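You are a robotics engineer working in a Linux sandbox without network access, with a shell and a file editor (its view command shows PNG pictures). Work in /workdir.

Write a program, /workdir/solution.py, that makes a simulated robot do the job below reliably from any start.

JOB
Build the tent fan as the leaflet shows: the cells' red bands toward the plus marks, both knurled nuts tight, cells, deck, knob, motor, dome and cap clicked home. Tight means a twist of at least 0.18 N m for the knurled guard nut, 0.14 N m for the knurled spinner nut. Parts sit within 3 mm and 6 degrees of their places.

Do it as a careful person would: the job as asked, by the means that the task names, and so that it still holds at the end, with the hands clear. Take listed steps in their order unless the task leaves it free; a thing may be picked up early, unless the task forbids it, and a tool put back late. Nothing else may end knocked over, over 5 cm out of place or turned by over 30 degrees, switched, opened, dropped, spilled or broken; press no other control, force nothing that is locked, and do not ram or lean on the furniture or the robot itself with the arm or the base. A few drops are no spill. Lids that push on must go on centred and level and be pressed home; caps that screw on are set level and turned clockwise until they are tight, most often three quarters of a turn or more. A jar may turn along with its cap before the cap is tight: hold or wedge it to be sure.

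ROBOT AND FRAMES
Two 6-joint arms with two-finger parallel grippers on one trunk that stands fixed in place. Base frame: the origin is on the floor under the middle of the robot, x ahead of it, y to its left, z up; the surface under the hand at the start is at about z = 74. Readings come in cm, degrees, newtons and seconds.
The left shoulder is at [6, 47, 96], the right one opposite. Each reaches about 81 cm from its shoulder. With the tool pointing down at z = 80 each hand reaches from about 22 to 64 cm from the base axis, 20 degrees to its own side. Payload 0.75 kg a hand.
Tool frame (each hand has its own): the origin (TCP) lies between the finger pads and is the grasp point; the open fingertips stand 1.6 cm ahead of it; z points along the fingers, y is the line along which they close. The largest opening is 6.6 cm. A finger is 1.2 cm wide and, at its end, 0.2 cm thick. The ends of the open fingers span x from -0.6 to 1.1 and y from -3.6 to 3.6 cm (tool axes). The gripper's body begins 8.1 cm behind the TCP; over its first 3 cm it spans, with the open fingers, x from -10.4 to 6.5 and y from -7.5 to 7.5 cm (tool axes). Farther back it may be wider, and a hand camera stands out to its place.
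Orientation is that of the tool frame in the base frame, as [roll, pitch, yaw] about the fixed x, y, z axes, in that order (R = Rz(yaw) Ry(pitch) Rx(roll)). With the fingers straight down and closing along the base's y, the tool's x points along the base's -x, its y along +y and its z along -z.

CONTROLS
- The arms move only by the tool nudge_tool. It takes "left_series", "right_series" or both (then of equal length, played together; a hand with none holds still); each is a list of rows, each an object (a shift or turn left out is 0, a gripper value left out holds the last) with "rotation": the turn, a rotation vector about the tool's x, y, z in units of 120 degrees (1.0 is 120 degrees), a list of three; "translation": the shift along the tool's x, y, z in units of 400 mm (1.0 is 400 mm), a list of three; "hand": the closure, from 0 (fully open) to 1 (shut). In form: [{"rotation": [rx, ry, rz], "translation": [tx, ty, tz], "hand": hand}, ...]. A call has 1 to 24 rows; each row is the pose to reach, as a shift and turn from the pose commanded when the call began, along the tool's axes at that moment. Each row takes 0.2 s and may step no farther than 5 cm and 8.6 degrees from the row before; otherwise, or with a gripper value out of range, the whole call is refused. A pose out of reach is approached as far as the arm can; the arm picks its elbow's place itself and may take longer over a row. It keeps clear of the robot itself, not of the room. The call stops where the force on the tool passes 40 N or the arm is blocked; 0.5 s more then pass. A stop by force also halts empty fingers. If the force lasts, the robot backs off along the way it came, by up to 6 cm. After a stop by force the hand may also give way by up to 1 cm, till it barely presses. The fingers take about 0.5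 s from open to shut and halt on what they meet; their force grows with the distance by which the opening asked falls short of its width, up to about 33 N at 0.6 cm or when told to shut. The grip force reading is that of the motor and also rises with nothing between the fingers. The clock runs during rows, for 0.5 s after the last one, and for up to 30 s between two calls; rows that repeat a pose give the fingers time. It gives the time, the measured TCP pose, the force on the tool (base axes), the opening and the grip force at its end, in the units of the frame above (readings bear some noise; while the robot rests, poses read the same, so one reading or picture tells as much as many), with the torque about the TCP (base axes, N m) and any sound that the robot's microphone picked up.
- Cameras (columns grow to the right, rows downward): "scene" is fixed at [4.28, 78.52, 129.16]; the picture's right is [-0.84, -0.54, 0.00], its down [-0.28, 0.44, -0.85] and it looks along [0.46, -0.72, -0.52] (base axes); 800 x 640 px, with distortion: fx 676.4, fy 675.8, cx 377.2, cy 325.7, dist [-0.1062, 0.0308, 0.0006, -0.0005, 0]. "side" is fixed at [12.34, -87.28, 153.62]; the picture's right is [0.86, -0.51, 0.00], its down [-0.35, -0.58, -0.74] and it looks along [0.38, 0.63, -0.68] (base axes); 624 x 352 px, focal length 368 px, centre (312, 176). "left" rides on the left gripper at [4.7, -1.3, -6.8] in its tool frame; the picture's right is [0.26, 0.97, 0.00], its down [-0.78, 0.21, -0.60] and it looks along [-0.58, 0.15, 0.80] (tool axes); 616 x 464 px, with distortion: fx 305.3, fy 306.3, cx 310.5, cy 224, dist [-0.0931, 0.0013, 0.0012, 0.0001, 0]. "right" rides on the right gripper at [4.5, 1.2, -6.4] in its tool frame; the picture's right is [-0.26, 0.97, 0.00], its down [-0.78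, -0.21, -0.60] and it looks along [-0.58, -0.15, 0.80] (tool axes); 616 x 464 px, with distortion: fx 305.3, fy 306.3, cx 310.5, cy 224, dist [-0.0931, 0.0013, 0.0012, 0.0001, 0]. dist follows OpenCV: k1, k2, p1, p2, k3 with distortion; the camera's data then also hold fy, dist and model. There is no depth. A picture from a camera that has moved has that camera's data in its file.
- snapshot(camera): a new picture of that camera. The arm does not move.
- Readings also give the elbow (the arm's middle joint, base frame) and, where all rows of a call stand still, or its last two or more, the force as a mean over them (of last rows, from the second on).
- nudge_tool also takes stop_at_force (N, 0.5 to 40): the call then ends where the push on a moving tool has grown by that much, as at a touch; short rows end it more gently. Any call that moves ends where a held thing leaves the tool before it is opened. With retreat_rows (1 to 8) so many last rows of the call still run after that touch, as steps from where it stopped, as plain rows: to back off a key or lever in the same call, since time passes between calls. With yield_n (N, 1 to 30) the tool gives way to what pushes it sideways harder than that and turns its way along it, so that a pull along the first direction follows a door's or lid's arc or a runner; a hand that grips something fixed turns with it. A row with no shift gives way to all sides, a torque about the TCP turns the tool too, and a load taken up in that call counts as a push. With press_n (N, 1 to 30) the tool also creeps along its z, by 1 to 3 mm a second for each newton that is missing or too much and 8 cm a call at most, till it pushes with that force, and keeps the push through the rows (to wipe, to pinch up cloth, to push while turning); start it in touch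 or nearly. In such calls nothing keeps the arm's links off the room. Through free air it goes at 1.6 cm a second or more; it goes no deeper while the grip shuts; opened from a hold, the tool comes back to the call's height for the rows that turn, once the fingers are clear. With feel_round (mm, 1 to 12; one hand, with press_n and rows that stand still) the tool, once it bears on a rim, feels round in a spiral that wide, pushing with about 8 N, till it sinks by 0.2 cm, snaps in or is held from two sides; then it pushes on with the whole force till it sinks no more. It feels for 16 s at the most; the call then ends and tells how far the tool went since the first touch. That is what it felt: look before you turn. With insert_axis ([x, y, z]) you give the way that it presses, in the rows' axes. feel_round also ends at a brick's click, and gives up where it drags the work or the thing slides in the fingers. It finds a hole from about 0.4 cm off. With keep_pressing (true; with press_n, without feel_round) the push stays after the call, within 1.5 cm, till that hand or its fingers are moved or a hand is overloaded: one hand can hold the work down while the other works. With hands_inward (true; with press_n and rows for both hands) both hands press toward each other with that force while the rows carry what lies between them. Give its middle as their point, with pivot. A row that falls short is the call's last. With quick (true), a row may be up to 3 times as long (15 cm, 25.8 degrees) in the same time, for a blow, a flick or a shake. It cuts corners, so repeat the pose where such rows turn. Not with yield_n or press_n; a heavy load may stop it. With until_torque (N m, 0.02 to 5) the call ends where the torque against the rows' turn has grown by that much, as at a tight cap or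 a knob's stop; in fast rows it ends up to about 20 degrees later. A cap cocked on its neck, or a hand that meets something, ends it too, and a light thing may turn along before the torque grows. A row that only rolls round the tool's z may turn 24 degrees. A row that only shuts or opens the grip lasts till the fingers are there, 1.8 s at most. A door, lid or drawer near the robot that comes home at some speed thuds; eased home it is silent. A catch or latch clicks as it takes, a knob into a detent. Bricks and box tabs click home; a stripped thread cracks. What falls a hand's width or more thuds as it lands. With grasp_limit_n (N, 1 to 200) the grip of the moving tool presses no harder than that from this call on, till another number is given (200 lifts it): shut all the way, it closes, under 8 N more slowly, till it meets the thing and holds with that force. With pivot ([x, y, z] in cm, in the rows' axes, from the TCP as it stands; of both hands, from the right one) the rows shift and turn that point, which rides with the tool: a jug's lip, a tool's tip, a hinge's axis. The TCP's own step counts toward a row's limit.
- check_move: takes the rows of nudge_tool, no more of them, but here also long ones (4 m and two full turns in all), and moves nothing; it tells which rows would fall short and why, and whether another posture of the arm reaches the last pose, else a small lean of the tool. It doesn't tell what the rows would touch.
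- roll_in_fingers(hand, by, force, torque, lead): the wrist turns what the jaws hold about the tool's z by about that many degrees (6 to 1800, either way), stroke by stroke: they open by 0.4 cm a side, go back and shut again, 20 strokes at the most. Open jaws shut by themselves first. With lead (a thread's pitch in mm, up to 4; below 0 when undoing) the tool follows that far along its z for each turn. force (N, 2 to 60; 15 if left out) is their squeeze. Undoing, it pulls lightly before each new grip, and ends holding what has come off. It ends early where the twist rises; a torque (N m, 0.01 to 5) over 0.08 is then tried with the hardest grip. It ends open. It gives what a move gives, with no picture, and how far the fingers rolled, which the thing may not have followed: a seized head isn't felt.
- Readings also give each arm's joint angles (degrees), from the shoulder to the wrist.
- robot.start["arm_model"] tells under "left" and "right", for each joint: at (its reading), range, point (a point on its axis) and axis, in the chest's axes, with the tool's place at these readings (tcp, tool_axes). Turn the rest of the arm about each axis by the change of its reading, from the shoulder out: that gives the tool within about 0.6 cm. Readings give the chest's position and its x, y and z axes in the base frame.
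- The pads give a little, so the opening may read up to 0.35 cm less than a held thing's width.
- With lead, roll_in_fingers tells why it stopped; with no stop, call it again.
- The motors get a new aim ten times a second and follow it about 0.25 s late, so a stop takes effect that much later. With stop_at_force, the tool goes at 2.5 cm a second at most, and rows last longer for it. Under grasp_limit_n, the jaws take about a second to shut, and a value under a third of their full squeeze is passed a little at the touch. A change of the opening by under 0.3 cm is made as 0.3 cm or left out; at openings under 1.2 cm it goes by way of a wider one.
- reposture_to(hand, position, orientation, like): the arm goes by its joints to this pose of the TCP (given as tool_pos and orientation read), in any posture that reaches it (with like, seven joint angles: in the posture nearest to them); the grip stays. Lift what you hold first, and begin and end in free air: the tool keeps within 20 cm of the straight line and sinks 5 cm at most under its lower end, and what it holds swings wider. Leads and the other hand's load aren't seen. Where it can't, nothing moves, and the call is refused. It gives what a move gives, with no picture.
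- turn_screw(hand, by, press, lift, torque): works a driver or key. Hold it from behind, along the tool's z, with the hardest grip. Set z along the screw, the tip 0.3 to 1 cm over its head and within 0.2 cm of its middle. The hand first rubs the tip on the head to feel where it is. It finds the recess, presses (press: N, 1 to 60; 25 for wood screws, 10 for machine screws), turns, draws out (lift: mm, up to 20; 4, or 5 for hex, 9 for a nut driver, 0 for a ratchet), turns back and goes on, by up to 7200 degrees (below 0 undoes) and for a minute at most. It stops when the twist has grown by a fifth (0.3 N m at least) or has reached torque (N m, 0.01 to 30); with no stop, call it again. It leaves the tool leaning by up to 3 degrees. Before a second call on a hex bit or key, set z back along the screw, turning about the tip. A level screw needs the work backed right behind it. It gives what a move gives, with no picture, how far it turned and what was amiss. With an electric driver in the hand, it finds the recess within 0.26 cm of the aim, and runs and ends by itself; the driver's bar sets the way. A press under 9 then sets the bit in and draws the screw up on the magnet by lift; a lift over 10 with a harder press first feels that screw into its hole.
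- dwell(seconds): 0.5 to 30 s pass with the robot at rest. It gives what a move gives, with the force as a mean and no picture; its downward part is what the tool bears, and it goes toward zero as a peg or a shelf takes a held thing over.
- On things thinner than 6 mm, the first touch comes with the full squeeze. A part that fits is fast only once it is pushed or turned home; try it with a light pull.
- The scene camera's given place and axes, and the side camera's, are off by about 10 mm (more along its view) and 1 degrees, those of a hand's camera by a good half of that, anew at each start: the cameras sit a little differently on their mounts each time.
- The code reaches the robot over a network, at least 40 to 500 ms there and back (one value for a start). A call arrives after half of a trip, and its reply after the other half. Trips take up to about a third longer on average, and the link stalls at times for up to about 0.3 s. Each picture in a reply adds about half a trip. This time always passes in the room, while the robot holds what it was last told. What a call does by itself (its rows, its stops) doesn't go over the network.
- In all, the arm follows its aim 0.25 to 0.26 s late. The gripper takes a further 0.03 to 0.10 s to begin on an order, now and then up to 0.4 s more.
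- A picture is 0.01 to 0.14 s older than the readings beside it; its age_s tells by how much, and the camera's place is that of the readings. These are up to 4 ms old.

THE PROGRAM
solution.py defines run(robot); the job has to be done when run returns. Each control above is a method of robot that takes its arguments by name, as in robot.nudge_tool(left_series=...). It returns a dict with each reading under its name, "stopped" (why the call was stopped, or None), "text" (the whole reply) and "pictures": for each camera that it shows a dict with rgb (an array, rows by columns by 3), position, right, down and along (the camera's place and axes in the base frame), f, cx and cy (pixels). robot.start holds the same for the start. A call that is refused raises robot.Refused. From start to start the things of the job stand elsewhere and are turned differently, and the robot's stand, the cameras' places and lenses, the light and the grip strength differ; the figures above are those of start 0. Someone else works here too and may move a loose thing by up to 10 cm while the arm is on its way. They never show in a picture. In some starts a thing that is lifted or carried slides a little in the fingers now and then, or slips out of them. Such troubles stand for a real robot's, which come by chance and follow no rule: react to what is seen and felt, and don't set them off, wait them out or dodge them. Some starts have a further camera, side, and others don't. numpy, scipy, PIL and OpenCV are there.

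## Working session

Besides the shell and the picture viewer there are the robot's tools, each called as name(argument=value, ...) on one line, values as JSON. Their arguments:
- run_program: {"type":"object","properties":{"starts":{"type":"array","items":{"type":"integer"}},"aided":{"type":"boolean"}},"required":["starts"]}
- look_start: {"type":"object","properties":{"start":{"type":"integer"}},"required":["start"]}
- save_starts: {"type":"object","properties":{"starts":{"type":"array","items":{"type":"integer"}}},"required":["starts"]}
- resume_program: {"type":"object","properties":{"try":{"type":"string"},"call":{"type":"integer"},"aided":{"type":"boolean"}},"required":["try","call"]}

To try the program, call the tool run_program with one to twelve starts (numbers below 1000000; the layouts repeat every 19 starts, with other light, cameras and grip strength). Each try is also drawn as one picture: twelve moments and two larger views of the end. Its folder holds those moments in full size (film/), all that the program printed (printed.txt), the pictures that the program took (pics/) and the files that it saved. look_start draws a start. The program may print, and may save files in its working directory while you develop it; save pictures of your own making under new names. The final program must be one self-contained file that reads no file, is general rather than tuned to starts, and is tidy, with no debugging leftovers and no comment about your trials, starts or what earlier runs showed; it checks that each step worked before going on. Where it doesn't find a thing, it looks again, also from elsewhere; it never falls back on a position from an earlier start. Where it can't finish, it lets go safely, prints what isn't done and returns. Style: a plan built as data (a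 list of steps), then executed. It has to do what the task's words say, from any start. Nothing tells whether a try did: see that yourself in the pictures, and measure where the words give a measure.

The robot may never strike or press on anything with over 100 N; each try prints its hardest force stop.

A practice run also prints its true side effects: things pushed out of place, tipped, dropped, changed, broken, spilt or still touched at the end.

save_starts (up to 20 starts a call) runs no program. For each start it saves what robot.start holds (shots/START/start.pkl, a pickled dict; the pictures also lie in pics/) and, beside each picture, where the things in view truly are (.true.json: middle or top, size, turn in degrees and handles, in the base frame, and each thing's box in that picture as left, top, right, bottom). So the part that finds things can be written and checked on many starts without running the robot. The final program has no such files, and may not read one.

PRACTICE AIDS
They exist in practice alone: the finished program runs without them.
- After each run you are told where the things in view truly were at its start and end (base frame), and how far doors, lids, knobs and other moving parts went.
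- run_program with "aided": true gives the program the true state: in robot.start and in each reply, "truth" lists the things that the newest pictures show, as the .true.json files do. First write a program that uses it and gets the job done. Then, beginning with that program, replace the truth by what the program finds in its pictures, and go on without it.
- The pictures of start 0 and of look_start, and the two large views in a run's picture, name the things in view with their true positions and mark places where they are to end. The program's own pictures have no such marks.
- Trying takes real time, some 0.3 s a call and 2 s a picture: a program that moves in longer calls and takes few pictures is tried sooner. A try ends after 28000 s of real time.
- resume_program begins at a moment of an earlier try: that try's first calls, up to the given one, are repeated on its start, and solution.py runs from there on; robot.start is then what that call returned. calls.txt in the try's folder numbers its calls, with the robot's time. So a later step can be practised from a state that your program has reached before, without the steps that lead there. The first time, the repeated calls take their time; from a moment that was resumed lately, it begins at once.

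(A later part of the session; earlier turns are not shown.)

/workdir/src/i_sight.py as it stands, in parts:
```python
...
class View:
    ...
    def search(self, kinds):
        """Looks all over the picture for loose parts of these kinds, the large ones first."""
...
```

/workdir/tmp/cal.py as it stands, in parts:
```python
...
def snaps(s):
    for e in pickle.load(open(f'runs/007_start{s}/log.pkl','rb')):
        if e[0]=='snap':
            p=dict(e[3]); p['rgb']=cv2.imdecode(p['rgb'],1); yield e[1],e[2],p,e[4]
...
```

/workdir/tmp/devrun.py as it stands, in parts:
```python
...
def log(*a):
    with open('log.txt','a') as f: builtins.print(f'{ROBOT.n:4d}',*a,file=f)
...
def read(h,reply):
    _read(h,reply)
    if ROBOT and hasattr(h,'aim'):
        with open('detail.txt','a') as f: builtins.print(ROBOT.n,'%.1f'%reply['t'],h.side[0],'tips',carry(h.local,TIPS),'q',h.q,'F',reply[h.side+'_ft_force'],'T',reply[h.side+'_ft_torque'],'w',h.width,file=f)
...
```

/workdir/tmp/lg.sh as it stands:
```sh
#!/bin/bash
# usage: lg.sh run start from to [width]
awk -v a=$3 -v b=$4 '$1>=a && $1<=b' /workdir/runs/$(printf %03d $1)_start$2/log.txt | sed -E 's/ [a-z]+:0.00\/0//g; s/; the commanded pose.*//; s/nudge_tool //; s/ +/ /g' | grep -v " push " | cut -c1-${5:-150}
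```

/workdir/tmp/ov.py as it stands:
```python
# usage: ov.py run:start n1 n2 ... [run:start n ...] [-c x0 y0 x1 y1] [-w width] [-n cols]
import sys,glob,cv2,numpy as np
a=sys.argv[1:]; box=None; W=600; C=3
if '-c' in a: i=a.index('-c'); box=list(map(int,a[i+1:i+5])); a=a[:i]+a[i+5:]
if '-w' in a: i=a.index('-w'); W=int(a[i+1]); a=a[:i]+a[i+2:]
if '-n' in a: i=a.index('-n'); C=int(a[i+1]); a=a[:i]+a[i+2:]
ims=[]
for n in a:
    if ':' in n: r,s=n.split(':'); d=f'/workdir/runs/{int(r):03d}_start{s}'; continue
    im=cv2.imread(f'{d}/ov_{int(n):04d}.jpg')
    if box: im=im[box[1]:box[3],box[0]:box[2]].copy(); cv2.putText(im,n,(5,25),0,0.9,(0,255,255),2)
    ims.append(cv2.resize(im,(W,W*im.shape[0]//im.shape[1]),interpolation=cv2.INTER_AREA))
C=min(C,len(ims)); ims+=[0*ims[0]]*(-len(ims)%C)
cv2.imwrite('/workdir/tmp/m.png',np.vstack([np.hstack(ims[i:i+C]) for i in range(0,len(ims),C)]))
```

```bash
cd /workdir && ls runs/051_start50/pics | grep -c true; tmp/lg.sh 51 50 700 765 140 | grep -v -E "hover|line_up False|descend" | sed -E 's/fin:[0-9.]+\/[0-9]+ //' | head -40; grep -h " plug " runs/051*/log.txt | awk '{printf "%s %s | ", $3,$4} NR%4==0{print ""}'; ./py tmp/ov.py 51:50 553 568 -w 700 -n 2 -c 300 0 1000 800
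```

```text
0
 700 roll 5 q6 -24 T 0.03 F 18.5 w 3.16 
 700 ease False off [0.1 0.08 0.64] tilt 0.6 F 18.5 w 3.16 open 0
 700 sink False off [0.1 0.08 0.64] tilt 0.6 F 18.5 w 3.16 open 0
 702 TROUBLE fit the motor the motor does not go in
 702 recover 
 704 put motor at [38. 34. 74.] w 3.16
 707 see l moto*:0.66/373 deck:0.78/17 base:0.80/37 bowl:0.58/18 cell!2.0
 709 land short -0.10 F 1.4
 714 find base
 717 see l deck:0.92/227 bowl:0.47/34 knob:0.89/20 
 717 find motor
 719 see l deck:0.92/52 base:0.89/29 moto:0.91/77 
 719 pick motor left at [37.79 33.87 78.15] tilt 0 q [ 23. 24. 120. 2. 35. 16.]
 722 see l deck:0.83/71 base:0.84/37 
 724 see l deck:0.80/15 base:0.83/30 cell!2.0
 726 see l base:0.78/18 cell!2.0
 728 land short -0.07 F 3.0
 729 shut 200 w 3.19
 731 see l moto*:0.69/354 deck:0.63/13 base:0.79/29 cell!2.0
 731 plug 0 110111011111234542222111111111
 734 see l moto*:0.66/346 deck:0.92/237 
 736 see l moto*:0.63/339 deck:0.92/243 
 738 see l moto*:0.68/355 deck:0.92/227 
 740 line_up True off [-0.08 0.05 1.39] tilt 0.3 F 1.5 w 3.19 open 0
 745 ease True off [0.01 0.07 0.36] tilt 0.3 F 2.3 w 3.19 open 0
 748 sink True off [ 0.06 -0.08 0.34] tilt 0.3 F 11.5 w 3.16 open 0
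 756 press None off [ 0.08 -0.04 0.36] tilt 0.2 F 9.2 w 3.19 open 1
 759 press_on motor
 763 see l deck:0.60/231 bowl:0.54/16 moto:0.24/163 knob:0.88/9 motor!3.2
 763 TROUBLE fit the motor the base is not where it was
 763 recover 
0 111111111222335653222222111111 | 0 111111122333456764333211222111 | 0 101000011001123432110101001110 | 0 222233333444455654443333222222 | 
15 111121111011123222233332211111 | 21 221111101111111111233343222222 | 0 110111011111234542222111111111 | 0 222222223334567875433322223322 | 
27 111122111122111111112223332211 | 0 222222223333457775433222221111 | 27 111111111111011121122235532211 | 0 111111112222356864222111111111 | 
21 000000000010000000112454211001 | 0 111000000001123433210000011111 | 39 211100001000011111111122222232 | 3 323222222223456776443332222222 | 
0 000000110111233543111000011111 | 0 111112222334567864332222222211 | -3 111111112111244321111011011111 | 0 112222233334567864433222111111 | 
0 110000001111235642111111111011 | 0 111112222233457864433222222222 | 21 100100000001000001122465211121 | 
```

View /workdir/tmp/m.png

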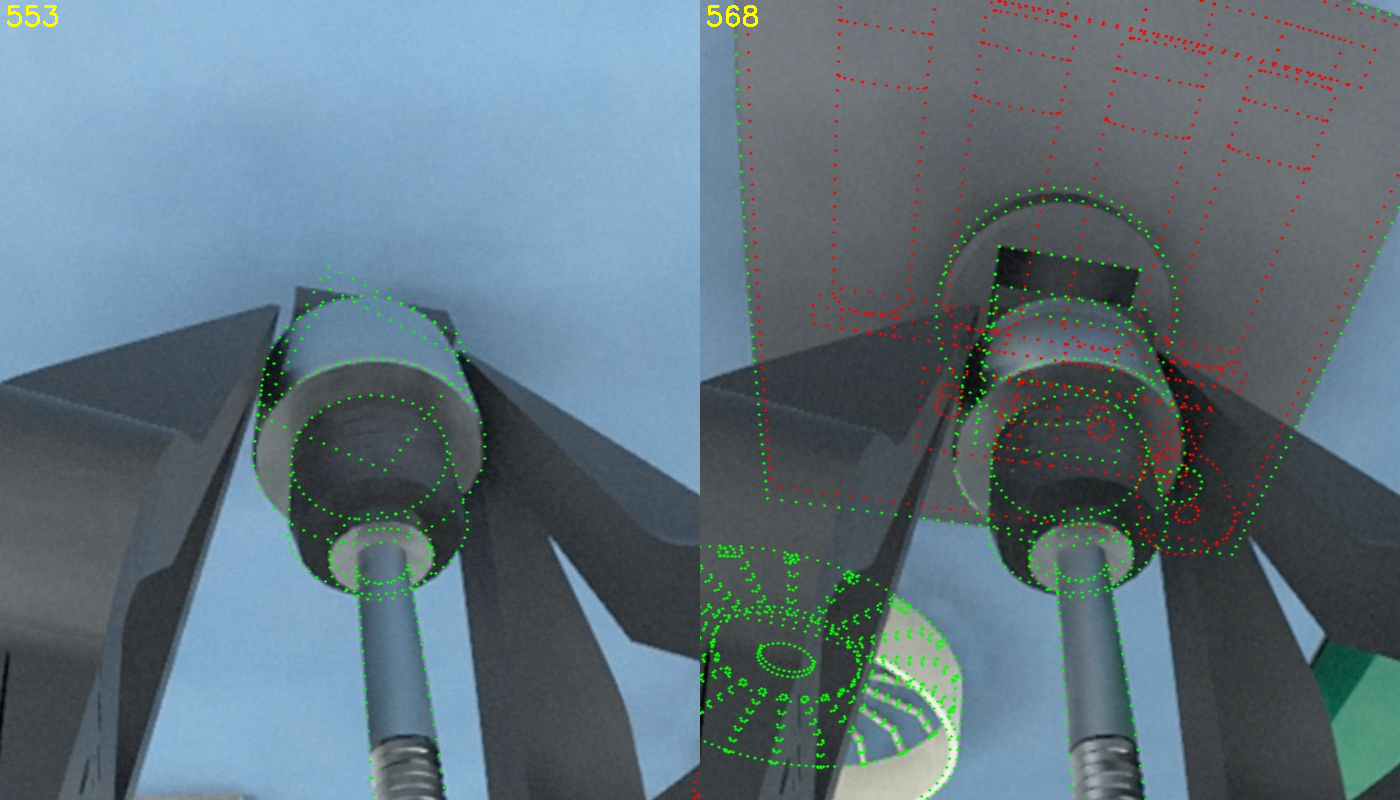

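```bash
cd /workdir && awk '$1>=741 && $1<=762' runs/051_start50/detail.txt | sed -E 's/ +/ /g; s/q \[.*\] F/F/'; awk '$1>=571 && $1<=580' runs/051_start50/detail.txt | sed -E 's/ +/ /g; s/q \[.*\] F/F/'; cat > tmp/mot.py <<'E'
import re,glob,sys
import numpy as np
for d in sorted(sum((glob.glob(f'runs/{int(r):03d}_start*') for r in sys.argv[2:]),[])):
    L=re.split(r'===== \d+ fit the '+sys.argv[1],open(d+'/log.txt').read())
    if len(L)<2: continue
    seg=L[1].split('=====')[0].splitlines()
    det={}
    for l in open(d+'/detail.txt'):
        m=re.match(r'(\d+) \S+ . tips \[(.*?)\].* F \[(.*?)\]',l)
        det[int(m[1])]=(np.array(m[2].split(),float),np.array(m[3].split(','),float))
    a=None; snaps={int(l.split()[0]):l.split('heard: ')[1][0].upper() for l in seg if 'heard' in l}; k=0
    for l in seg:
        if 'line_up True' in l: a=int(l.split()[0]); z0=float(re.search(r'off \[(.*?)\]',l)[1].split()[2])
        if (' sink False' in l or ' press ' in l) and a and k<4:
            k+=1; b=int(l.split()[0]); print(d[5:].replace('_start',':'),' '.join(f'{z0+det[n][0][2]-det[a][0][2]:.2f}:{det[n][1][2]:.0f}{snaps.get(n,"")}' for n in range(a+1,b+1) if n in det))
E
./py tmp/mot.py motor 49 51
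```

```text
741 984.5 l tips [45.66 53.69 79.74] F [-1.1, -0.8, 1.6] T [-0.09, 0.17, 0.03] w 3.19
742 985.5 l tips [45.67 53.74 79.44] F [-3.4, -0.3, 2.5] T [-0.07, 0.14, 0.09] w 3.19
743 986.6 l tips [45.74 53.76 79.37] F [-0.9, -0.4, 2.8] T [-0.08, 0.13, 0.05] w 3.19
744 987.7 l tips [45.74 53.79 79.33] F [-3.3, -0.2, 7.2] T [0.01, 0.19, 0.06] w 3.19
745 988.7 l tips [45.66 53.8 78.96] F [-0.9, -0.1, 2.3] T [0.02, -0.14, -0.02] w 3.19
746 989.8 l tips [45.79 53.8 78.96] F [-0.5, 0.1, 4.8] T [0.08, 0.21, -0.05] w 3.19
747 990.8 l tips [45.79 53.82 78.95] F [-1.9, -0.2, 8.3] T [0.05, 0.16, 0.07] w 3.19
748 991.9 l tips [45.81 53.83 78.94] F [-5.0, -0.9, 11.5] T [0.11, 0.22, 0.07] w 3.16
749 993.0 l tips [45.82 53.84 78.94] F [-2.6, -0.9, 11.6] T [-0.01, 0.28, 0.0] w 3.19
750 994.5 l tips [45.82 53.85 78.93] F [-3.1, 0.0, 15.8] T [0.13, 0.25, -0.03] w 3.19
751 995.7 l tips [45.82 53.85 78.93] F [-2.0, -1.8, 19.0] T [0.24, 0.28, -0.02] w 3.19
752 997.1 l tips [45.82 53.85 78.92] F [-2.6, 0.4, 22.8] T [-0.21, 0.14, -0.03] w 3.16
753 998.4 l tips [45.8 53.87 78.93] F [-1.8, -1.1, 26.7] T [0.08, 0.34, -0.03] w 3.16
754 1000.1 l tips [45.77 53.84 78.97] F [-2.8, -0.6, 5.0] T [0.04, -0.06, 0.02] w 3.19
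755 1001.2 l tips [45.77 53.84 78.97] F [3.0, -0.1, 7.2] T [0.01, 0.14, 0.06] w 3.19
756 1002.2 l tips [45.77 53.85 78.96] F [-1.2, -0.8, 9.2] T [0.16, -0.02, 0.02] w 3.19
757 1004.9 l tips [46.3 53.97 79.91] F [1.4, 0.5, -4.3] T [0.0, 0.08, -0.01] w 3.19
758 1006.1 l tips [46.43 54. 80.01] F [1.9, -0.3, -4.2] T [-0.06, 0.05, 0.04] w 4.37
759 1007.6 l tips [47.64 54.25 86.47] F [0.8, 0.1, -4.7] T [0.05, -0.17, 0.0] w 4.37
760 1008.9 l tips [47.63 54.23 86.59] F [0.2, -0.5, -3.8] T [0.02, -0.15, 0.0] w 2.59
761 1010.3 l tips [45.95 53.98 86.29] F [-3.5, -0.9, 0.2] T [0.05, -0.18, 0.01] w 2.59
762 1011.6 l tips [45.67 54.1 84.11] F [1.5, 0.1, 1.8] T [-0.03, 0.16, 0.01] w 2.59
571 795.4 l tips [45.31 53.86 79.47] F [0.1, -1.0, 2.0] T [0.02, 0.15, -0.02] w 3.16
572 796.5 l tips [45.32 53.87 79.31] F [1.2, -0.6, 2.0] T [0.01, 0.16, 0.02] w 3.16
573 797.6 l tips [45.32 53.89 79.03] F [-1.2, -0.3, 2.9] T [0.03, 0.15, -0.02] w 3.16
574 798.6 l tips [45.35 53.9 79. ] F [-1.1, -0.4, 8.7] T [-0.05, 0.25, -0.05] w 3.16
575 799.7 l tips [45.34 53.9 79. ] F [-1.3, 0.0, 10.0] T [-0.06, 0.15, -0.05] w 3.16
576 800.9 l tips [45.35 53.9 78.99] F [-0.7, -1.1, 14.7] T [-0.06, 0.2, -0.07] w 3.16
577 802.0 l tips [45.34 53.95 78.99] F [-1.6, -1.7, 15.6] T [0.11, 0.05, 0.18] w 3.16
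578 803.4 l tips [45.35 53.92 78.99] F [-0.4, 1.0, 15.9] T [-0.27, 0.02, -0.44] w 3.16
579 804.5 l tips [45.39 53.93 78.99] F [2.8, -0.4, 17.2] T [-0.12, 0.2, 0.01] w 3.16
580 806.0 l tips [45.38 53.92 79. ] F [-3.8, -0.9, 9.9] T [-0.13, -0.07, -0.02] w 3.16
049:41 1.24:2 1.04:1 0.93:4 0.84:9 0.84:9 0.30:3 0.15:5 0.10:12 0.09:16 -0.02:19S
049:44 1.11:2 0.94:1 0.74:3 0.43:2 0.15:2 0.06:6 0.04:13 0.02:16 0.01:18 0.01:22 -0.07:21S
049:46 1.18:1 0.96:2 0.89:5 0.88:10 0.84:14 0.79:19
049:46 1.07:1 0.84:2 0.56:2 0.37:3 0.09:2 0.02:6 0.01:9 -0.01:14 -0.02:17 -0.11:20S
049:51 1.19:2 0.88:1 0.61:2 0.44:2 0.17:2 0.06:5 0.05:10 0.03:12 0.03:17 0.02:18 -0.09:23S
049:53 1.22:1 0.92:2 0.84:4 0.68:9 0.26:2 0.07:6 0.02:13 0.02:14 0.02:15 0.01:18 -0.08:20S
049:55 1.09:2 0.82:2 0.67:3 0.65:8 0.05:1 0.02:6 -0.03:11 -0.04:13 -0.04:15 -0.11:18S
049:56 1.19:1 0.88:2 0.72:6 0.64:9 0.13:2 0.06:4 0.03:10 0.02:12 -0.10:13S
049:58 1.17:1 0.95:3 0.70:1 0.50:2 0.19:2 0.06:4 0.04:9 0.00:13 -0.02:15 -0.03:17 -0.13:18S
049:59 1.17:2 0.87:1 0.69:1 0.46:3 0.45:7 0.42:14 0.42:17 0.42:18 0.42:21 0.41:28 0.39:34
051:47 1.13:1 1.03:2 0.73:2 0.46:1 0.14:3 0.11:8 0.06:17 0.06:15 0.06:15 -0.06:17S
051:50 1.10:2 0.94:2 0.66:3 0.63:9 0.63:10 0.62:15 0.62:16 0.62:16 0.62:17
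051:50 1.17:2 0.94:3 0.64:4 0.62:6 0.59:13 0.59:14 0.58:16 0.59:16 0.59:16 0.58:19
051:50 1.18:1 0.97:2 0.68:3 0.59:6 0.58:9 0.58:11 0.58:12 0.59:12 0.58:14 0.58:16
051:50 1.15:2 0.82:2 0.71:4 0.65:12 0.58:14 0.59:15 0.58:17 0.59:18 0.59:16 0.58:20
051:53 1.03:2 0.91:2 0.89:8 0.68:12 0.30:2 0.16:1 0.08:5 0.06:11 0.03:16 0.03:17 -0.07:18S
051:56 1.18:2 0.93:2 0.68:2 0.63:5 0.15:2 0.05:4 0.01:10 -0.04:14 -0.04:14 -0.14:16S
051:57 1.17:2 1.00:2 0.69:2 0.69:4 0.67:10 0.08:2 0.07:3 0.05:8 0.02:9 0.02:9 0.00:14 -0.09:18S
051:59 1.02:1 0.94:4 0.87:6 0.73:8 0.72:8 0.51:9 0.51:7 0.37:4 0.36:2 0.33:6 0.28:10 0.28:11 0.28:15 0.26:19 0.26:23 0.24:26 0.24:29 0.23:32 0.21:38
051:62 1.19:1 0.83:1 0.66:2 0.43:0 0.15:1 0.10:7 0.07:11 0.06:13 0.05:17 -0.05:20S
051:64 1.18:1 1.00:2 0.75:2 0.65:7 0.64:13 0.63:13 0.04:2 0.04:3 0.01:6 -0.01:10 -0.01:11 -0.05:17 -0.15:20S
051:67 1.16:1 0.98:2 0.81:3 0.79:7 0.72:14 0.09:4 0.09:3 0.08:6 0.06:11 0.04:12 0.03:16 0.01:19 -0.02:20 -0.12:25S
051:68 1.20:0 0.90:2 0.64:2 0.43:2 0.14:2 0.05:5 0.04:10 0.04:12 0.04:17 -0.05:22S
```

```bash
cd /workdir && ls && wc -l src/*.py solution.py && cat build.py && cat src/o_plan.py
```

```text
build.py
crop.py
dev.py
mont.py
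pics
py
runs
shots
solution.py
src
start0
tmp
    94 src/a_geom.py
   137 src/b_mesh.py
   113 src/c_parts.py
   148 src/d_vision.py
    57 src/e_arm.py
   107 src/ex_lib.py
   157 src/f_belief.py
   170 src/g_motion.py
   108 src/h_search.py
   204 src/i_sight.py
    87 src/j_room.py
    72 src/k_grasps.py
   145 src/l_bench.py
   251 src/m_moves.py
   331 src/n_fit.py
   101 src/o_plan.py
  2312 solution.py
  4594 total
# usage: build.py dev [state.bin] [stop index] | build.py final
import sys,base64
sys.path[:0]=['/workdir','/workdir/tmp']
from dev import *
s=source()
if sys.argv[1]!='final':
    s+=open('tmp/devkit.py').read()+open('tmp/devkit2.py').read().split('def checkpoint')[0]+'STATE=None; N0=0; STOP=None\n'
    for a in sys.argv[2:]:
        if a.endswith('.bin'): s+=f"STATE={base64.b64encode(open(a,'rb').read())!r}; N0={int(os.path.basename(a).split('_')[1])}\n"
        else: s+=f'STOP={int(a)}\n'
    s+=open('tmp/devrun.py').read()
    if sys.argv[1]!='dev': s+=open(sys.argv[1]).read()
open('solution.py','w').write(s)
# static checks: undefined globals, unknown attributes, unused names
import dis,builtins,types,ast,re
g={}; code=compile(s,'solution.py','exec'); exec(code,g)
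def walk(c):
    yield c
    for k in c.co_consts:
        if isinstance(k,types.CodeType): yield from walk(k)
for c in walk(code):
    for i in dis.get_instructions(c):
        if i.opname=='LOAD_GLOBAL' and i.argval not in g and not hasattr(builtins,i.argval): print('UNDEFINED',i.argval,'in',c.co_name)
src=source(); tree=ast.parse(src)
stored={n.attr for n in ast.walk(tree) if isinstance(n,ast.Attribute) and isinstance(n.ctx,ast.Store)}|{n.name for n in ast.walk(tree) if isinstance(n,ast.FunctionDef)}
fields={f for v in g.values() if isinstance(v,type) for f in dir(v)}
for n in ast.walk(tree):
    if isinstance(n,ast.Attribute) and isinstance(n.ctx,ast.Load) and n.attr not in stored|fields and not any(hasattr(m,n.attr) for m in (g['np'],g['np'].ndarray,g['np'].linalg,g['cv2'],g['math'],re,list,dict,str,set,slice,g['np'].ufunc,g['np'].random,g['np'].random.Generator)) and n.attr not in('Refused','start'): print('ATTRIBUTE?',n.attr,n.lineno)
names=[n.name for n in ast.walk(tree) if isinstance(n,(ast.FunctionDef,ast.ClassDef))]+[t.id for n in tree.body if isinstance(n,ast.Assign) for t in ast.walk(n) if isinstance(t,ast.Name) and isinstance(t.ctx,ast.Store)]
for n in names:
    if len(re.findall(rf'\b{n}\b',src))<2 and not n.startswith('__'): print('UNUSED',n)
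for k,l in enumerate(src.split('\n')):
    if len(l)>124: print('LONG',k+1,len(l))


# ---------------------------------------------------------------- the plan

Step = namedtuple("Step", "name action arguments", defaults=((),))
ATTEMPTS = 5


def fitting_of(name, *seat, **more):
    return Step(f"fit {name}", fit_part, (Seat(*seat, **more),))


def screwing_of(name, *seat, **more):
    fitting = fitting_of(name, *seat, **more)
    return fitting, Step(f"tighten {name}", tighten, fitting.arguments)


PLAN = [
    Step("see how the cameras sit", find_cameras),
    Step("find the parts", survey),
    Step("choose where to build", choose_site),
    Step("bring the base there", place_base),
    *(fitting_of(f"cell {bay + 1}", "cell", pose((CELL_BAYS[bay], 1.88, 1.5)) @ turn(X, -90), 4.5, 1.2, 0.95, 0,
                 room=0.5, lean=lean, presses=["cell"]) for bay, lean in ((0, -0.2), (3, 0.2), (1, 0), (2, 0))),
    fitting_of("the speed board", "board", pose((1.2, -4.3, 1.15)), 4.0, 0.6, 0.25, 4, room=0.5, presses=["cell"]),
    fitting_of("the deck", "deck", pose(2.6 * Z), 4.8, 1.5, 0.32, 0, presses=["deck"]),
    fitting_of("the knob", "knob", pose((4.2, -4.3, 3.5)), 4.0, 0.85, 0.5, 0, presses=["knob", "deck"]),
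    fitting_of("the motor", "motor", pose(3.4 * Z), 4.0, 1.0, 0.5, 0, wiggle=5, presses=["motor", "knob"]),
    fitting_of("the sleeve", "sleeve", pose(3.4 * Z), 10.0, 1.0, 0.5, 4, presses=["motor"]),
    fitting_of("the guard bowl", "bowl", pose(6.4 * Z), 7.0, 1.6, 0.6, 4),
    *screwing_of("the guard nut", "nut", pose(6.66 * Z), 6.8, 1.45, THREAD + 0.38, 4, twist=0.18),
    fitting_of("the propeller", "propeller", pose(8.35 * Z), 6.4, 3.35, 0.3, 4, wiggle=12, presses=["propeller"], spare=1),
    *screwing_of("the spinner nut", "spinner", pose(10.75 * Z), 4.0, 0.95, THREAD + 0.25, 4, twist=0.14),
    fitting_of("the dome", "dome", pose(9.73 * Z), 4.5, 0.5, 0.35, 12, presses=["dome"], spare=1),
    fitting_of("the cap", "cap", pose(13.33 * Z), 3.7, 0.65, 0.4, 0, presses=["cap"], spare=1),
    Step("press everything home", press_home),
]


def free_fingers(hand):
    """Opens the fingers, unless they hold a load, and lifts them away from what they were at."""
    if hand.closure == 1 and not hand.load:
        hand.open_to(max(hand.width + 0.6, 1.6))
    if hand.local[2, 3] < TABLE + 19:
        hand.follow([raised(hand, hand.local, height) for height in (1.5, 3.0, 4.5)], 2.0)


def recover(bench):
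    """Frees the hands after a trouble, and sets down what they still hold."""
    for hand in bench.hands:
        hand.relax()
        if hand.load and not holds(bench, hand):
            hand.load.rest_on_table(bench.belief, hand.load.world(), ANYWHERE)
            hand.load = None
        free_fingers(hand)
        if hand.load:
            set_down(bench, hand)
    if bench.base.placed and all(distances(bench.base.middle(), part) > 5 for part in bench.loose()[1:]):
        locate(bench, bench.base)


def clear_hand(bench, hand):
    """Lowers what a hand still holds onto whatever is under it, lets go and draws back."""
    if hand.load:
        hand.land(shifted(hand.local, (TABLE - carry(hand.load.world(), hand.load.shape.points)[:, 2].min()) * Z))
        hand.load.rest_on_table(bench.belief, hand.load.world(), NUDGED)
        hand.load = None
    free_fingers(hand)
    bench.park(hand)


def attempt(name, action):
    """Tells whether an action ran to its end."""
    try:
        action()
    except (Trouble, ValueError) as trouble:
        print(f"{name}: {trouble}")
        return False
    return True


def carry_out(bench, step):
    for _ in range(ATTEMPTS):
        if attempt(step.name, lambda: step.action(bench, *step.arguments)):
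            return True
        if not any(attempt("recover", lambda: recover(bench)) for _ in range(3)):
            break
    return False


def execute(bench, plan):
    undone = list(plan)
    while undone and carry_out(bench, undone[0]):
        undone.pop(0)
    for hand in bench.hands:
        attempt("clear the hands", lambda: clear_hand(bench, hand))
    print("Not done: " + "; ".join(step.name for step in undone) if undone else "The fan is built.")


def run(robot):
    execute(Bench(robot), PLAN)
```

```bash
cd /workdir && cat src/n_fit.py
```

```text
# ---------------------------------------------------------------- fitting the parts

# frame: the part's place in the base. Heights above it: hover, where it clears all that is built; entry, where
# it meets its guide; firm, below which it may be pressed. force: the least with which it is pressed, unless it
# clicks. room: how far the fingers can open there. lean: the fingers' slope along x, to keep them off a wall.
# wiggle: the degrees by which it may be turned to and fro to get past a snag. twist: for a nut, how tight it has
# to be (N m). presses: the kinds to press on while a catch is open; spare: how many catches may be left for a
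# later step, as the motor's lets go when something knocks the top of the fan.
Seat = namedtuple("Seat", "kind frame hover entry firm force room lean wiggle twist presses spare",
                  defaults=(1.1, 0.0, 0, 0.0, (), 0))
# The fingers' opening, and the height over a part's origin, at which to press on it.
PRESSING = dict(cell=(0, 0.9), deck=(3.5, 1.8), knob=(0, 1.4), motor=(2.55, 3.0), propeller=(1.8, 2.44),
                dome=(3.7, 4.2), cap=(0, 1.4))
THREAD = 0.62
ASIDE = ((0, 0, 0), (0, 0, 0), (1, 0, 1), (-1, 0, -1), (0, 1, -1), (0, -1, 1))
RAMP = (4, 8, 12, 16, 20, 24, 28, 31)
HARDEST = 34
FEW_EDGES = 45


def bear_down(hand, forces, enough=lambda force: False):
    """Presses where the hand is, harder and harder."""
    place = hand.local
    for force in forces:
        hand.push(shifted(place, (hand.local[2, 3] - place[2, 3] - 0.1) * Z), force)
        if enough(force) or hand.force > HARDEST:
            break


def bear_home(bench, least=0):
    """Presses with so many newtons at least, and harder while a catch is open."""
    bear_down(bench.builder, RAMP, lambda force: force >= least and not bench.open_catches())


def see_work(bench):
    """A view by the builder, which has to show the base or what is built on it, as far as the load lets it."""
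    hand, base, place = bench.builder, bench.base, bench.base.middle()
    view = in_hand(bench, hand) if hand.load else bench.look(hand)
    shown = view.has(base, POOR_FIT) or view.edges_of(base)[0] < FEW_EDGES if hand.load else view.has(base)
    if not shown or norm(base.middle() - place) > 2:
        raise Trouble("the base is not where it was")
    return view


def peek(bench, view):
    """Looks at the work from aside, past the load that hides it, until two views show it or one at least."""
    hand, points, marker, shown = bench.builder, bench.points(), view.marker(bench.base), 0
    shifts = [carry(turn(Z, yaw), (way, 0, rise)) for way, rise in ((7, 0), (11, 0), (14, 3)) for yaw in range(0, 360, 30)]
    options = [(shifted(hand.local, shift), 12 * norm(shift) - min(view.edges_after(marker, shift), 250))
               for shift in shifts if laden_room(hand, shifted(hand.local, shift), points) > 1]
    for _ in range(3):
        tool, _ = cheapest(options, lambda tool: posture_cost(hand, tool))
        if tool is None or shown == 2:
            break
        bench.travel(hand, hand.joints_for(tool))
        shown += in_hand(bench, hand).has(bench.base)
        options = [(other, cost) for other, cost in options if gap(other, tool)[0] > 10]
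    if not shown:
        raise Trouble("the base does not show")


def come_over(bench, place, roll, point=TIPS):
    """Brings this point of the tool straight down to a place in the base's frame, with the wrist so rolled."""
    hand = bench.builder

    def tool(above):
        target = carry(bench.base.world(), place + above * Z)
        yaw = yaw_of(target - shoulder(hand.side)) - roll
        return pose(target, DOWN, yaw) @ pose(-point)
    if gap(hand.local, tool(3))[1] > 30 or norm((hand.local - tool(3))[:2, 3]) > 1.5:
        bench.travel(hand, hand.joints_for(tool(5)))
    hand.go(tool(3))
    see_work(bench)
    hand.go(tool(1))
    see_work(bench)
    for above in (0.65, 0.3, 0.0):
        hand.creep(tool(above), point)


def press_on(bench, part):
    """Presses on top of a fitted part with the fingertips."""
    hand, (opening, height) = bench.builder, PRESSING[part.kind]
    hand.open_to(opening)
    come_over(bench, part.seat.frame[:3, 3] + (height + 0.9) * Z, np.clip(SIDE[hand.side] * hand.q[5], -120, 120))
    hand.descend(2.0)
    bear_home(bench)
    hand.push(hand.local)
    withdraw(hand, 3)


class Fitting:
    """The part that the builder holds, on its way into a seat."""

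    def __init__(self, bench, seat):
        self.bench, self.hand, self.part, self.seat = bench, bench.builder, bench.builder.load, seat
        self.frame, self.aside = seating(bench, self.part, seat, inv(self.part.local))[0], np.eye(4)
        if self.frame is None:
            raise Trouble(f"the {seat.kind} is held in a way that does not suit its seat")

    def tool(self, height):
        return self.bench.base.world() @ shifted(self.aside @ self.frame, height * Z) @ inv(self.part.local)

    def offset(self):
        """Where the part is from its seat."""
        return (inv(self.bench.base.world()) @ self.part.world() - self.aside @ self.frame)[:3, 3]

    def hover(self):
        for _ in range(3):
            self.bench.travel(self.hand, self.hand.joints_for(self.tool(self.seat.hover)))
            view = in_hand(self.bench, self.hand)
            if view.edges_of(self.bench.base)[0] < 2 * FEW_EDGES or not view.has(self.bench.base):
                peek(self.bench, view)
                self.bench.travel(self.hand, self.hand.joints_for(self.tool(self.seat.hover)))
            if norm(self.offset()[:2]) < 0.8:
                return
        raise Trouble(f"the {self.seat.kind} does not get over its seat")

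    def line_up(self):
        """Comes down by sight to just over the entry; tells whether the part is well centred there."""
        entry = self.seat.entry
        self.hover()
        for height in (entry + 2.0, entry + 1.3):
            self.hand.go(self.tool(height))
            see_work(self.bench)
        for height in (entry + 0.85, entry + 0.4):
            self.hand.creep(self.tool(height), self.part.local[:3, 3])
        return norm(self.offset()[:2]) < 0.12

    def ease(self):
        """Pushes lightly on the part and wiggles it; tells whether that got it past its snag."""
        past = max(self.offset()[2] - 0.25, self.seat.firm)
        bear_down(self.hand, RAMP[:2], lambda force: self.offset()[2] < past)
        for way in (1, -2, 1) if self.seat.wiggle else ():
            if self.offset()[2] > past:
                self.hand.roll(way * self.seat.wiggle, self.seat.wiggle / 2, self.part.local[:3, 3])
        return self.offset()[2] < past

    def sink(self):
        """Lowers the part until it bears on something that does not give; tells whether it went in."""
        for _ in range(6):
            self.hand.descend(self.offset()[2] + 0.3)
            aside, height = norm(self.offset()[:2]), self.offset()[2]
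            if height < self.seat.firm or aside > 0.25 and height > self.seat.entry - 0.5 or not self.ease():
                break
            self.hand.push(self.hand.local)
        return self.offset()[2] < self.seat.firm and norm(self.offset()[:2]) < 0.7

    def press(self):
        """Presses the part down, and until all catches are shut if it bears on one."""
        if self.part.kind in self.seat.presses:
            bear_home(self.bench, self.seat.force)
        else:
            bear_down(self.hand, [self.seat.force])

    def let_go(self):
        belief, hand, part = self.bench.belief, self.hand, self.part
        hand.push(hand.local)
        hand.open_to(max(GRIPS[part.kind].width + self.seat.room, 1.6))
        hand.load, part.last_hold = None, part.local
        belief.attach(part, self.bench.base)
        belief.loosen(part, SLID)
        belief.loosen(self.bench.base, NUDGED)
        withdraw(hand, 4)


def insert(bench, seat):
    hand = bench.builder
    part = min(bench.loose(seat.kind), key=lambda part: (not part.known, norm(part.middle() - bench.site)))
    fetch(bench, part, seat)
    fitting = Fitting(bench, seat)
    for x, y, yaw in ASIDE:
        fitting.aside = pose(0.12 * np.array((x, y, 0)), yaw=2.5 * yaw * (seat.kind == "motor"))
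        if any(fitting.line_up() for _ in range(3)) and fitting.sink():
            part.seat = seat
            fitting.press()
            fitting.let_go()
            return part
        hand.push(hand.local)
        hand.go(shifted(hand.local, (seat.hover - fitting.offset()[2]) * Z))
    raise Trouble(f"the {seat.kind} does not go in")


def home_of(bench, part):
    """Where in the base a part should be, turned as it is."""
    return inv(bench.base.world()) @ part.twin_of(bench.base.world() @ part.seat.frame)


def settle(bench, part):
    """From now on the part is known to be home."""
    turned = 3.0 if part.kind == "dome" else 1.0
    bench.belief.reset(part, home_of(bench, part), bench.base, spread_of(0.02, (0.2, 0.2, turned)))


def misplaced(bench, part, view):
    """Whether a view shows that a part which was let go in its seat is not there."""
    home, fit = home_of(bench, part), view.fits.get(part)
    off, tilt = (part.local - home)[:3, 3], angle(part.local[:3, 2], home[:3, 2])
    if view.shows(part):
        return norm(off[:2]) > 0.7 or off[2] > 0.45 + (THREAD if part.seat.twist else 0) or tilt > 7
    return bool(fit) and fit.count > 25 and fit.share < POOR_FIT


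def check_seat(bench, part):
    """A part that has not clicked home is taken again if it clings to a finger, or else counts as loose if misplaced."""
    hand, view = bench.builder, see_work(bench)
    if part.kind in CLICKING and not bench.open_catches():
        return
    if not view.shows(part) and view.shows_in_fingers(part):
        hand.shut(GRIPS[part.kind].force)
        bench.belief.reset(part, part.last_hold, hand, SLID)
        hand.load, part.seat = part, None
        raise Trouble(f"the {part.kind} clings to a finger")
    if misplaced(bench, part, view):
        bench.belief.loosen(part, SLID)
        if misplaced(bench, part, bench.look_at(hand, part.middle(), 22) or view):
            bench.belief.attach(part, None)
            part.seat = None
            raise Trouble(f"the {part.kind} does not sit in its place")


def fit_part(bench, seat):
    """Puts a part into this seat, unless one is there, and sees that it has stayed."""
    part = next((part for part in bench.parts if part.seat is seat), None) or insert(bench, seat)
    for pressed in sorted(bench.parts, key=lambda other: other is not part):
        if pressed.seat and pressed.kind in seat.presses and bench.open_catches():
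            press_on(bench, pressed)
    check_seat(bench, part)
    if seat.presses and bench.open_catches() > seat.spare:
        raise Trouble("a catch does not click")
    if part.kind in CLICKING:
        settle(bench, part)
    return part


# ---------------------------------------------------------------- tightening and the last press

STROKE = 300
MARGIN_OF_TWIST = 1.8


class Tightening:
    """The builder's fingers at a nut that sits on its thread."""

    def __init__(self, bench, nut):
        self.bench, self.hand, self.nut, self.seat = bench, bench.builder, nut, nut.seat
        self.width, self.height = GRIPS[nut.kind].width, 0.5

    def place(self):
        return self.seat.frame[:3, 3] + self.height * Z

    def let_go(self):
        self.hand.open_to(self.width + self.seat.room)

    def grip(self, force):
        """Tells whether the fingers shut on the nut; if they met the wider hub or nothing, their height is put right."""
        self.hand.shut(force)
        excess = self.hand.width - self.width
        if -0.45 < excess < 0.15:
            return True
        self.height = np.clip(self.height + math.copysign(0.2, excess), 0.3, 0.9)
        self.let_go()
        return False

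    def run_down(self):
        """Spins the nut down its thread, with a light grip and push, until it resists."""
        hand, point, centred = self.hand, TIPS * Z, False
        for _ in range(12):
            if not centred:
                come_over(self.bench, self.place(), -STROKE / 2, point)
            centred = False
            if not self.grip(12):
                continue
            hand.relax(8)
            stopped = hand.roll(STROKE, 15, until_torque=0.12)
            self.bench.belief.loosen(self.nut, spread_of((0.01, 0.01, 0.12), 0.1))
            if hand.width < self.width - 0.45:
                raise Trouble(f"the fingers slid off the {self.seat.kind}")
            hand.relax()
            self.let_go()
            if stopped:
                return
            hand.roll(-STROKE, 23)
            see_work(self.bench)
            centred = np.abs(carry(inv(self.bench.base.world()) @ hand.local, point) - self.place()).max() < 0.2
        raise Trouble(f"the {self.seat.kind} does not run down")

    def wring(self):
        """Turns the nut on in small steps under a push and the hardest grip; tells whether it got tight."""
        hand, twists, tight = self.hand, [], False
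        come_over(self.bench, self.place() - 0.1 * Z, -20)
        hand.relax()
        for _ in range(3):
            hand.roll(2, 2, TIPS)
            twists.append(hand.twist)
        if self.grip(200):
            bear_home(self.bench)
            bear_down(hand, [10])
            for _ in range(8):
                hand.roll(4, 2, TIPS)
                tight = hand.twist - np.mean(twists) >= MARGIN_OF_TWIST * self.seat.twist
                if tight:
                    break
            bear_home(self.bench)
            hand.push(hand.local)
            self.let_go()
        return tight


def tighten(bench, seat):
    tightening, bench.base.period = Tightening(bench, fit_part(bench, seat)), PERIOD["dome"]
    for part in bench.parts:
        if part.carrier() is bench.base:
            part.shape = SPUN.get(part.kind, part.shape)
    tightening.let_go()
    for _ in range(6):
        tightening.run_down()
        if tightening.wring():
            settle(bench, tightening.nut)
            return withdraw(bench.builder, 4)
    raise Trouble(f"the {seat.kind} does not get tight")


def press_home(bench):
    """Presses on top of the fan until any catch below that has let go takes again."""
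    for _ in range(4):
        if bench.open_catches():
            press_on(bench, bench.parts[-1])
    if bench.open_catches():
        raise Trouble("a catch does not stay shut")
```

```bash
cd /workdir && cat src/g_motion.py
```

```text
# ---------------------------------------------------------------- moving a hand

OPENING = 6.6
DESCENT = 0.25
TIPS = np.array([0.3, 0.0, 1.55])
# Degrees that each joint gives for a newton metre; the rolling joints bear no load in a push.
GIVE = np.array([0.0, 1 / 4.6, 1 / 3.95, 0.0, 1 / 2.0, 0.0])
DROOP = np.array([0.0, 0.35, 0.0, 0.0, 0.0, 0.0])


class Trouble(Exception):
    """Something did not go as planned."""


def reachable(q, spare=0.0):
    return ((q > USABLE[:, 0] + spare) & (q < USABLE[:, 1] - spare)).all()


def play(side, q):
    """How far friction lets each joint trail its command, either way (degrees)."""
    reach = norm((carry(forward(side, q), -11 * Z) - shoulder(side))[:2])
    return np.array([0.09, 0.06 + 0.016 * reach, 0.42, 0.2, 0.24, 0.13])


def between(side, start, end, pace):
    """Joint angles from start (left out) to end, in steps that a row may take."""
    count = 1
    while True:
        path = [start + (end - start) * share for share in np.linspace(0, 1, count + 1)]
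        tools = [forward(side, q) for q in path]
        longest = max(max(np.divide(gap(a, b), (pace, 1.8 * pace))) for a, b in zip(tools, tools[1:]))
        if longest <= 1:
            return path[1:]
        count = math.ceil(count * longest)


class Hand(Arm):
    """Moves one arm, taking up the play of its joints, and keeps the belief in step with its readings."""

    def __init__(self, robot, belief, side, sounds):
        super().__init__(belief, side)
        self.robot, self.sounds, self.closure, self.load, self.table_tone = robot, sounds, 0.0, None, None
        self.read(robot.start)
        self.lag = DROOP.copy()
        self.aim = self.q - self.lag
        self.mount = inv(forward(side, self.q)) @ Picture(robot.start["pictures"][side]).told
        self.camera.local = self.mount.copy()

    def read(self, reply):
        axes = Rotation.from_euler("xyz", reply[f"{self.side}_orientation"], degrees=True).as_matrix()
        self.moved_to(pose(reply[f"{self.side}_tool_pos"], axes))
        self.width = reply[f"{self.side}_gripper_width"]
        self.force, self.twist = reply[f"{self.side}_ft_force"][2], reply[f"{self.side}_ft_torque"][2]

    def call(self, control, **arguments):
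        try:
            reply = getattr(self.robot, control)(**arguments)
        except self.robot.Refused as refusal:
            raise Trouble(f"{control} was refused: {refusal}") from refusal
        for line in re.findall(r"^heard:.*", reply["text"], re.MULTILINE):
            self.sounds.update(re.findall(r"snap|pop", line))
        return reply

    def command(self, aims, **options):
        """Plays these joint commands as rows, and tells why they were stopped, if they were."""
        for first in range(0, len(aims), 20):
            origin, chunk = inv(forward(self.side, self.aim)), aims[first:first + 20]
            steps = [pose_step(origin @ forward(self.side, aim)) for aim in chunk]
            rows = [dict(translation=(step[:3] / 40).tolist(), rotation=(np.degrees(step[3:]) / 120).tolist(),
                         hand=self.closure) for step in steps]
            reply = self.call("nudge_tool", **{f"{self.side}_series": rows}, **options)
            self.read(reply)
            self.aim = chunk[-1]
            if reply["stopped"] or np.abs(self.aim - self.q).max() > 12:
                self.aim, self.lag = self.q, DROOP.copy()
                return reply["stopped"] or "it fell short"
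        return None

    def lag_after(self, start, goal):
        """How far the joints trail their commands once they have made this move."""
        return np.where(np.abs(goal - start) < 0.06, self.lag, DROOP - np.sign(goal - start) * play(self.side, goal))

    def aims_through(self, goals, pace):
        """Commands that make the readings pass through these joint angles, and slowly come to the last."""
        aims, q = [self.aim], self.q
        for goal in goals:
            lag = self.lag_after(q, goal)
            if np.abs(lag - self.lag).max() > 0.8:
                aims += between(self.side, aims[-1], q - lag, 4.5)
            aims += between(self.side, aims[-1], goal - lag, min(pace, 2.0) if goal is goals[-1] else pace)
            q, self.lag = goal, lag
        return aims[1:]

    def follow(self, goals, pace=4.0):
        """Goes through these joint angles in free air."""
        stopped = self.command(self.aims_through(goals, pace))
        if stopped:
            raise Trouble(f"the {self.side} arm was stopped: {stopped}")
        self.aim = self.q - self.lag

    def line_to(self, tool):
        count = 1 + int(max(np.divide(gap(self.local, tool), (2.0, 6.0))))
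        goals = [self.joints_for(blend(self.local, tool, (k + 1) / count)) for k in range(count)]
        if not all(reachable(q, -3) for q in goals):
            raise Trouble(f"the {self.side} arm cannot reach")
        return goals

    def go(self, tool, pace=2.0):
        self.follow(self.line_to(tool), pace)

    def land(self, tool):
        """A move that may end early, at a touch."""
        self.command(self.aims_through(self.line_to(tool), 2.0), stop_at_force=15)

    def creep(self, tool, point=TIPS):
        """A last small move of a point of the tool: the two joints with least friction take up its sideways error."""
        miss, light = carry(tool, point) - carry(self.local, point), [0, 4]
        goal = self.joints_for(shifted(self.local, miss[2] * Z))
        steps = self.local[:3, :3] @ (adjoint(pose(-point)) @ jacobian(self.side, self.q))[:3, light]
        goal[light] += np.linalg.lstsq(steps[:2], miss[:2], rcond=0.1)[0]
        self.follow([goal], 1.0)

    def descend(self, depth):
        """Comes down in short steps until the tool bears on something; the elbow is braced against that."""
        top = self.local[2, 3]
        for gone in np.arange(1, depth / DESCENT + 1) * DESCENT:
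            goal = self.joints_for(shifted(self.local, -DESCENT * Z))
            lag = self.lag_after(self.q, goal)
            lag[2] = -0.8 * play(self.side, self.q)[2]
            aim, self.lag = self.aim + goal - self.q + self.lag - lag, lag
            if self.command([aim] * 2) or self.local[2, 3] > top - gone + (0.3 if self.force > 5 else 0.6):
                break

    def aim_for(self, tool, force):
        """The command with which the tool bears straight down at this pose with so many newtons."""
        goal = self.joints_for(tool)
        torque = -force * tool[2, :3] @ jacobian(self.side, goal)[:3] / math.radians(1) / 100
        return goal - self.lag + GIVE * torque

    def push(self, tool, force=0.0):
        """Makes for a pose that may be blocked, and bears down there."""
        aim = self.aim_for(tool, force)
        return self.command(between(self.side, self.aim, aim, 0.4) + [aim])

    def relax(self, force=0.0):
        """Brings the command to where the joints are, so that nothing but this push makes them drift."""
        self.lag = DROOP.copy()
        self.command([self.aim_for(self.local, force)] * 2)

    def roll(self, degrees, step, about=(0, 0, 0), **options):
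        """Turns about the tool's z through this point, on top of whatever push there is."""
        start, count = forward(self.side, self.aim) @ pose(about), math.ceil(abs(degrees) / step)
        return self.command([inverse(self.side, start @ turn(Z, degrees * (k + 1) / count) @ inv(pose(about)))
                             for k in range(count)], **options)

    def open_to(self, width):
        self.closure = float(np.clip(1 - width / OPENING, 0, 1))
        self.command([self.aim] * 2)

    def shut(self, force):
        self.closure = 1.0
        self.command([self.aim] * 3, grasp_limit_n=force)

    def snapshot(self):
        picture = Picture(self.call("snapshot", camera=self.side)["pictures"][self.side], self.table_tone)
        self.table_tone, self.fingers.shape = picture.table_tone, finger_shape(self.width)
        self.moved_to(picture.told @ inv(self.mount))
        return picture
```

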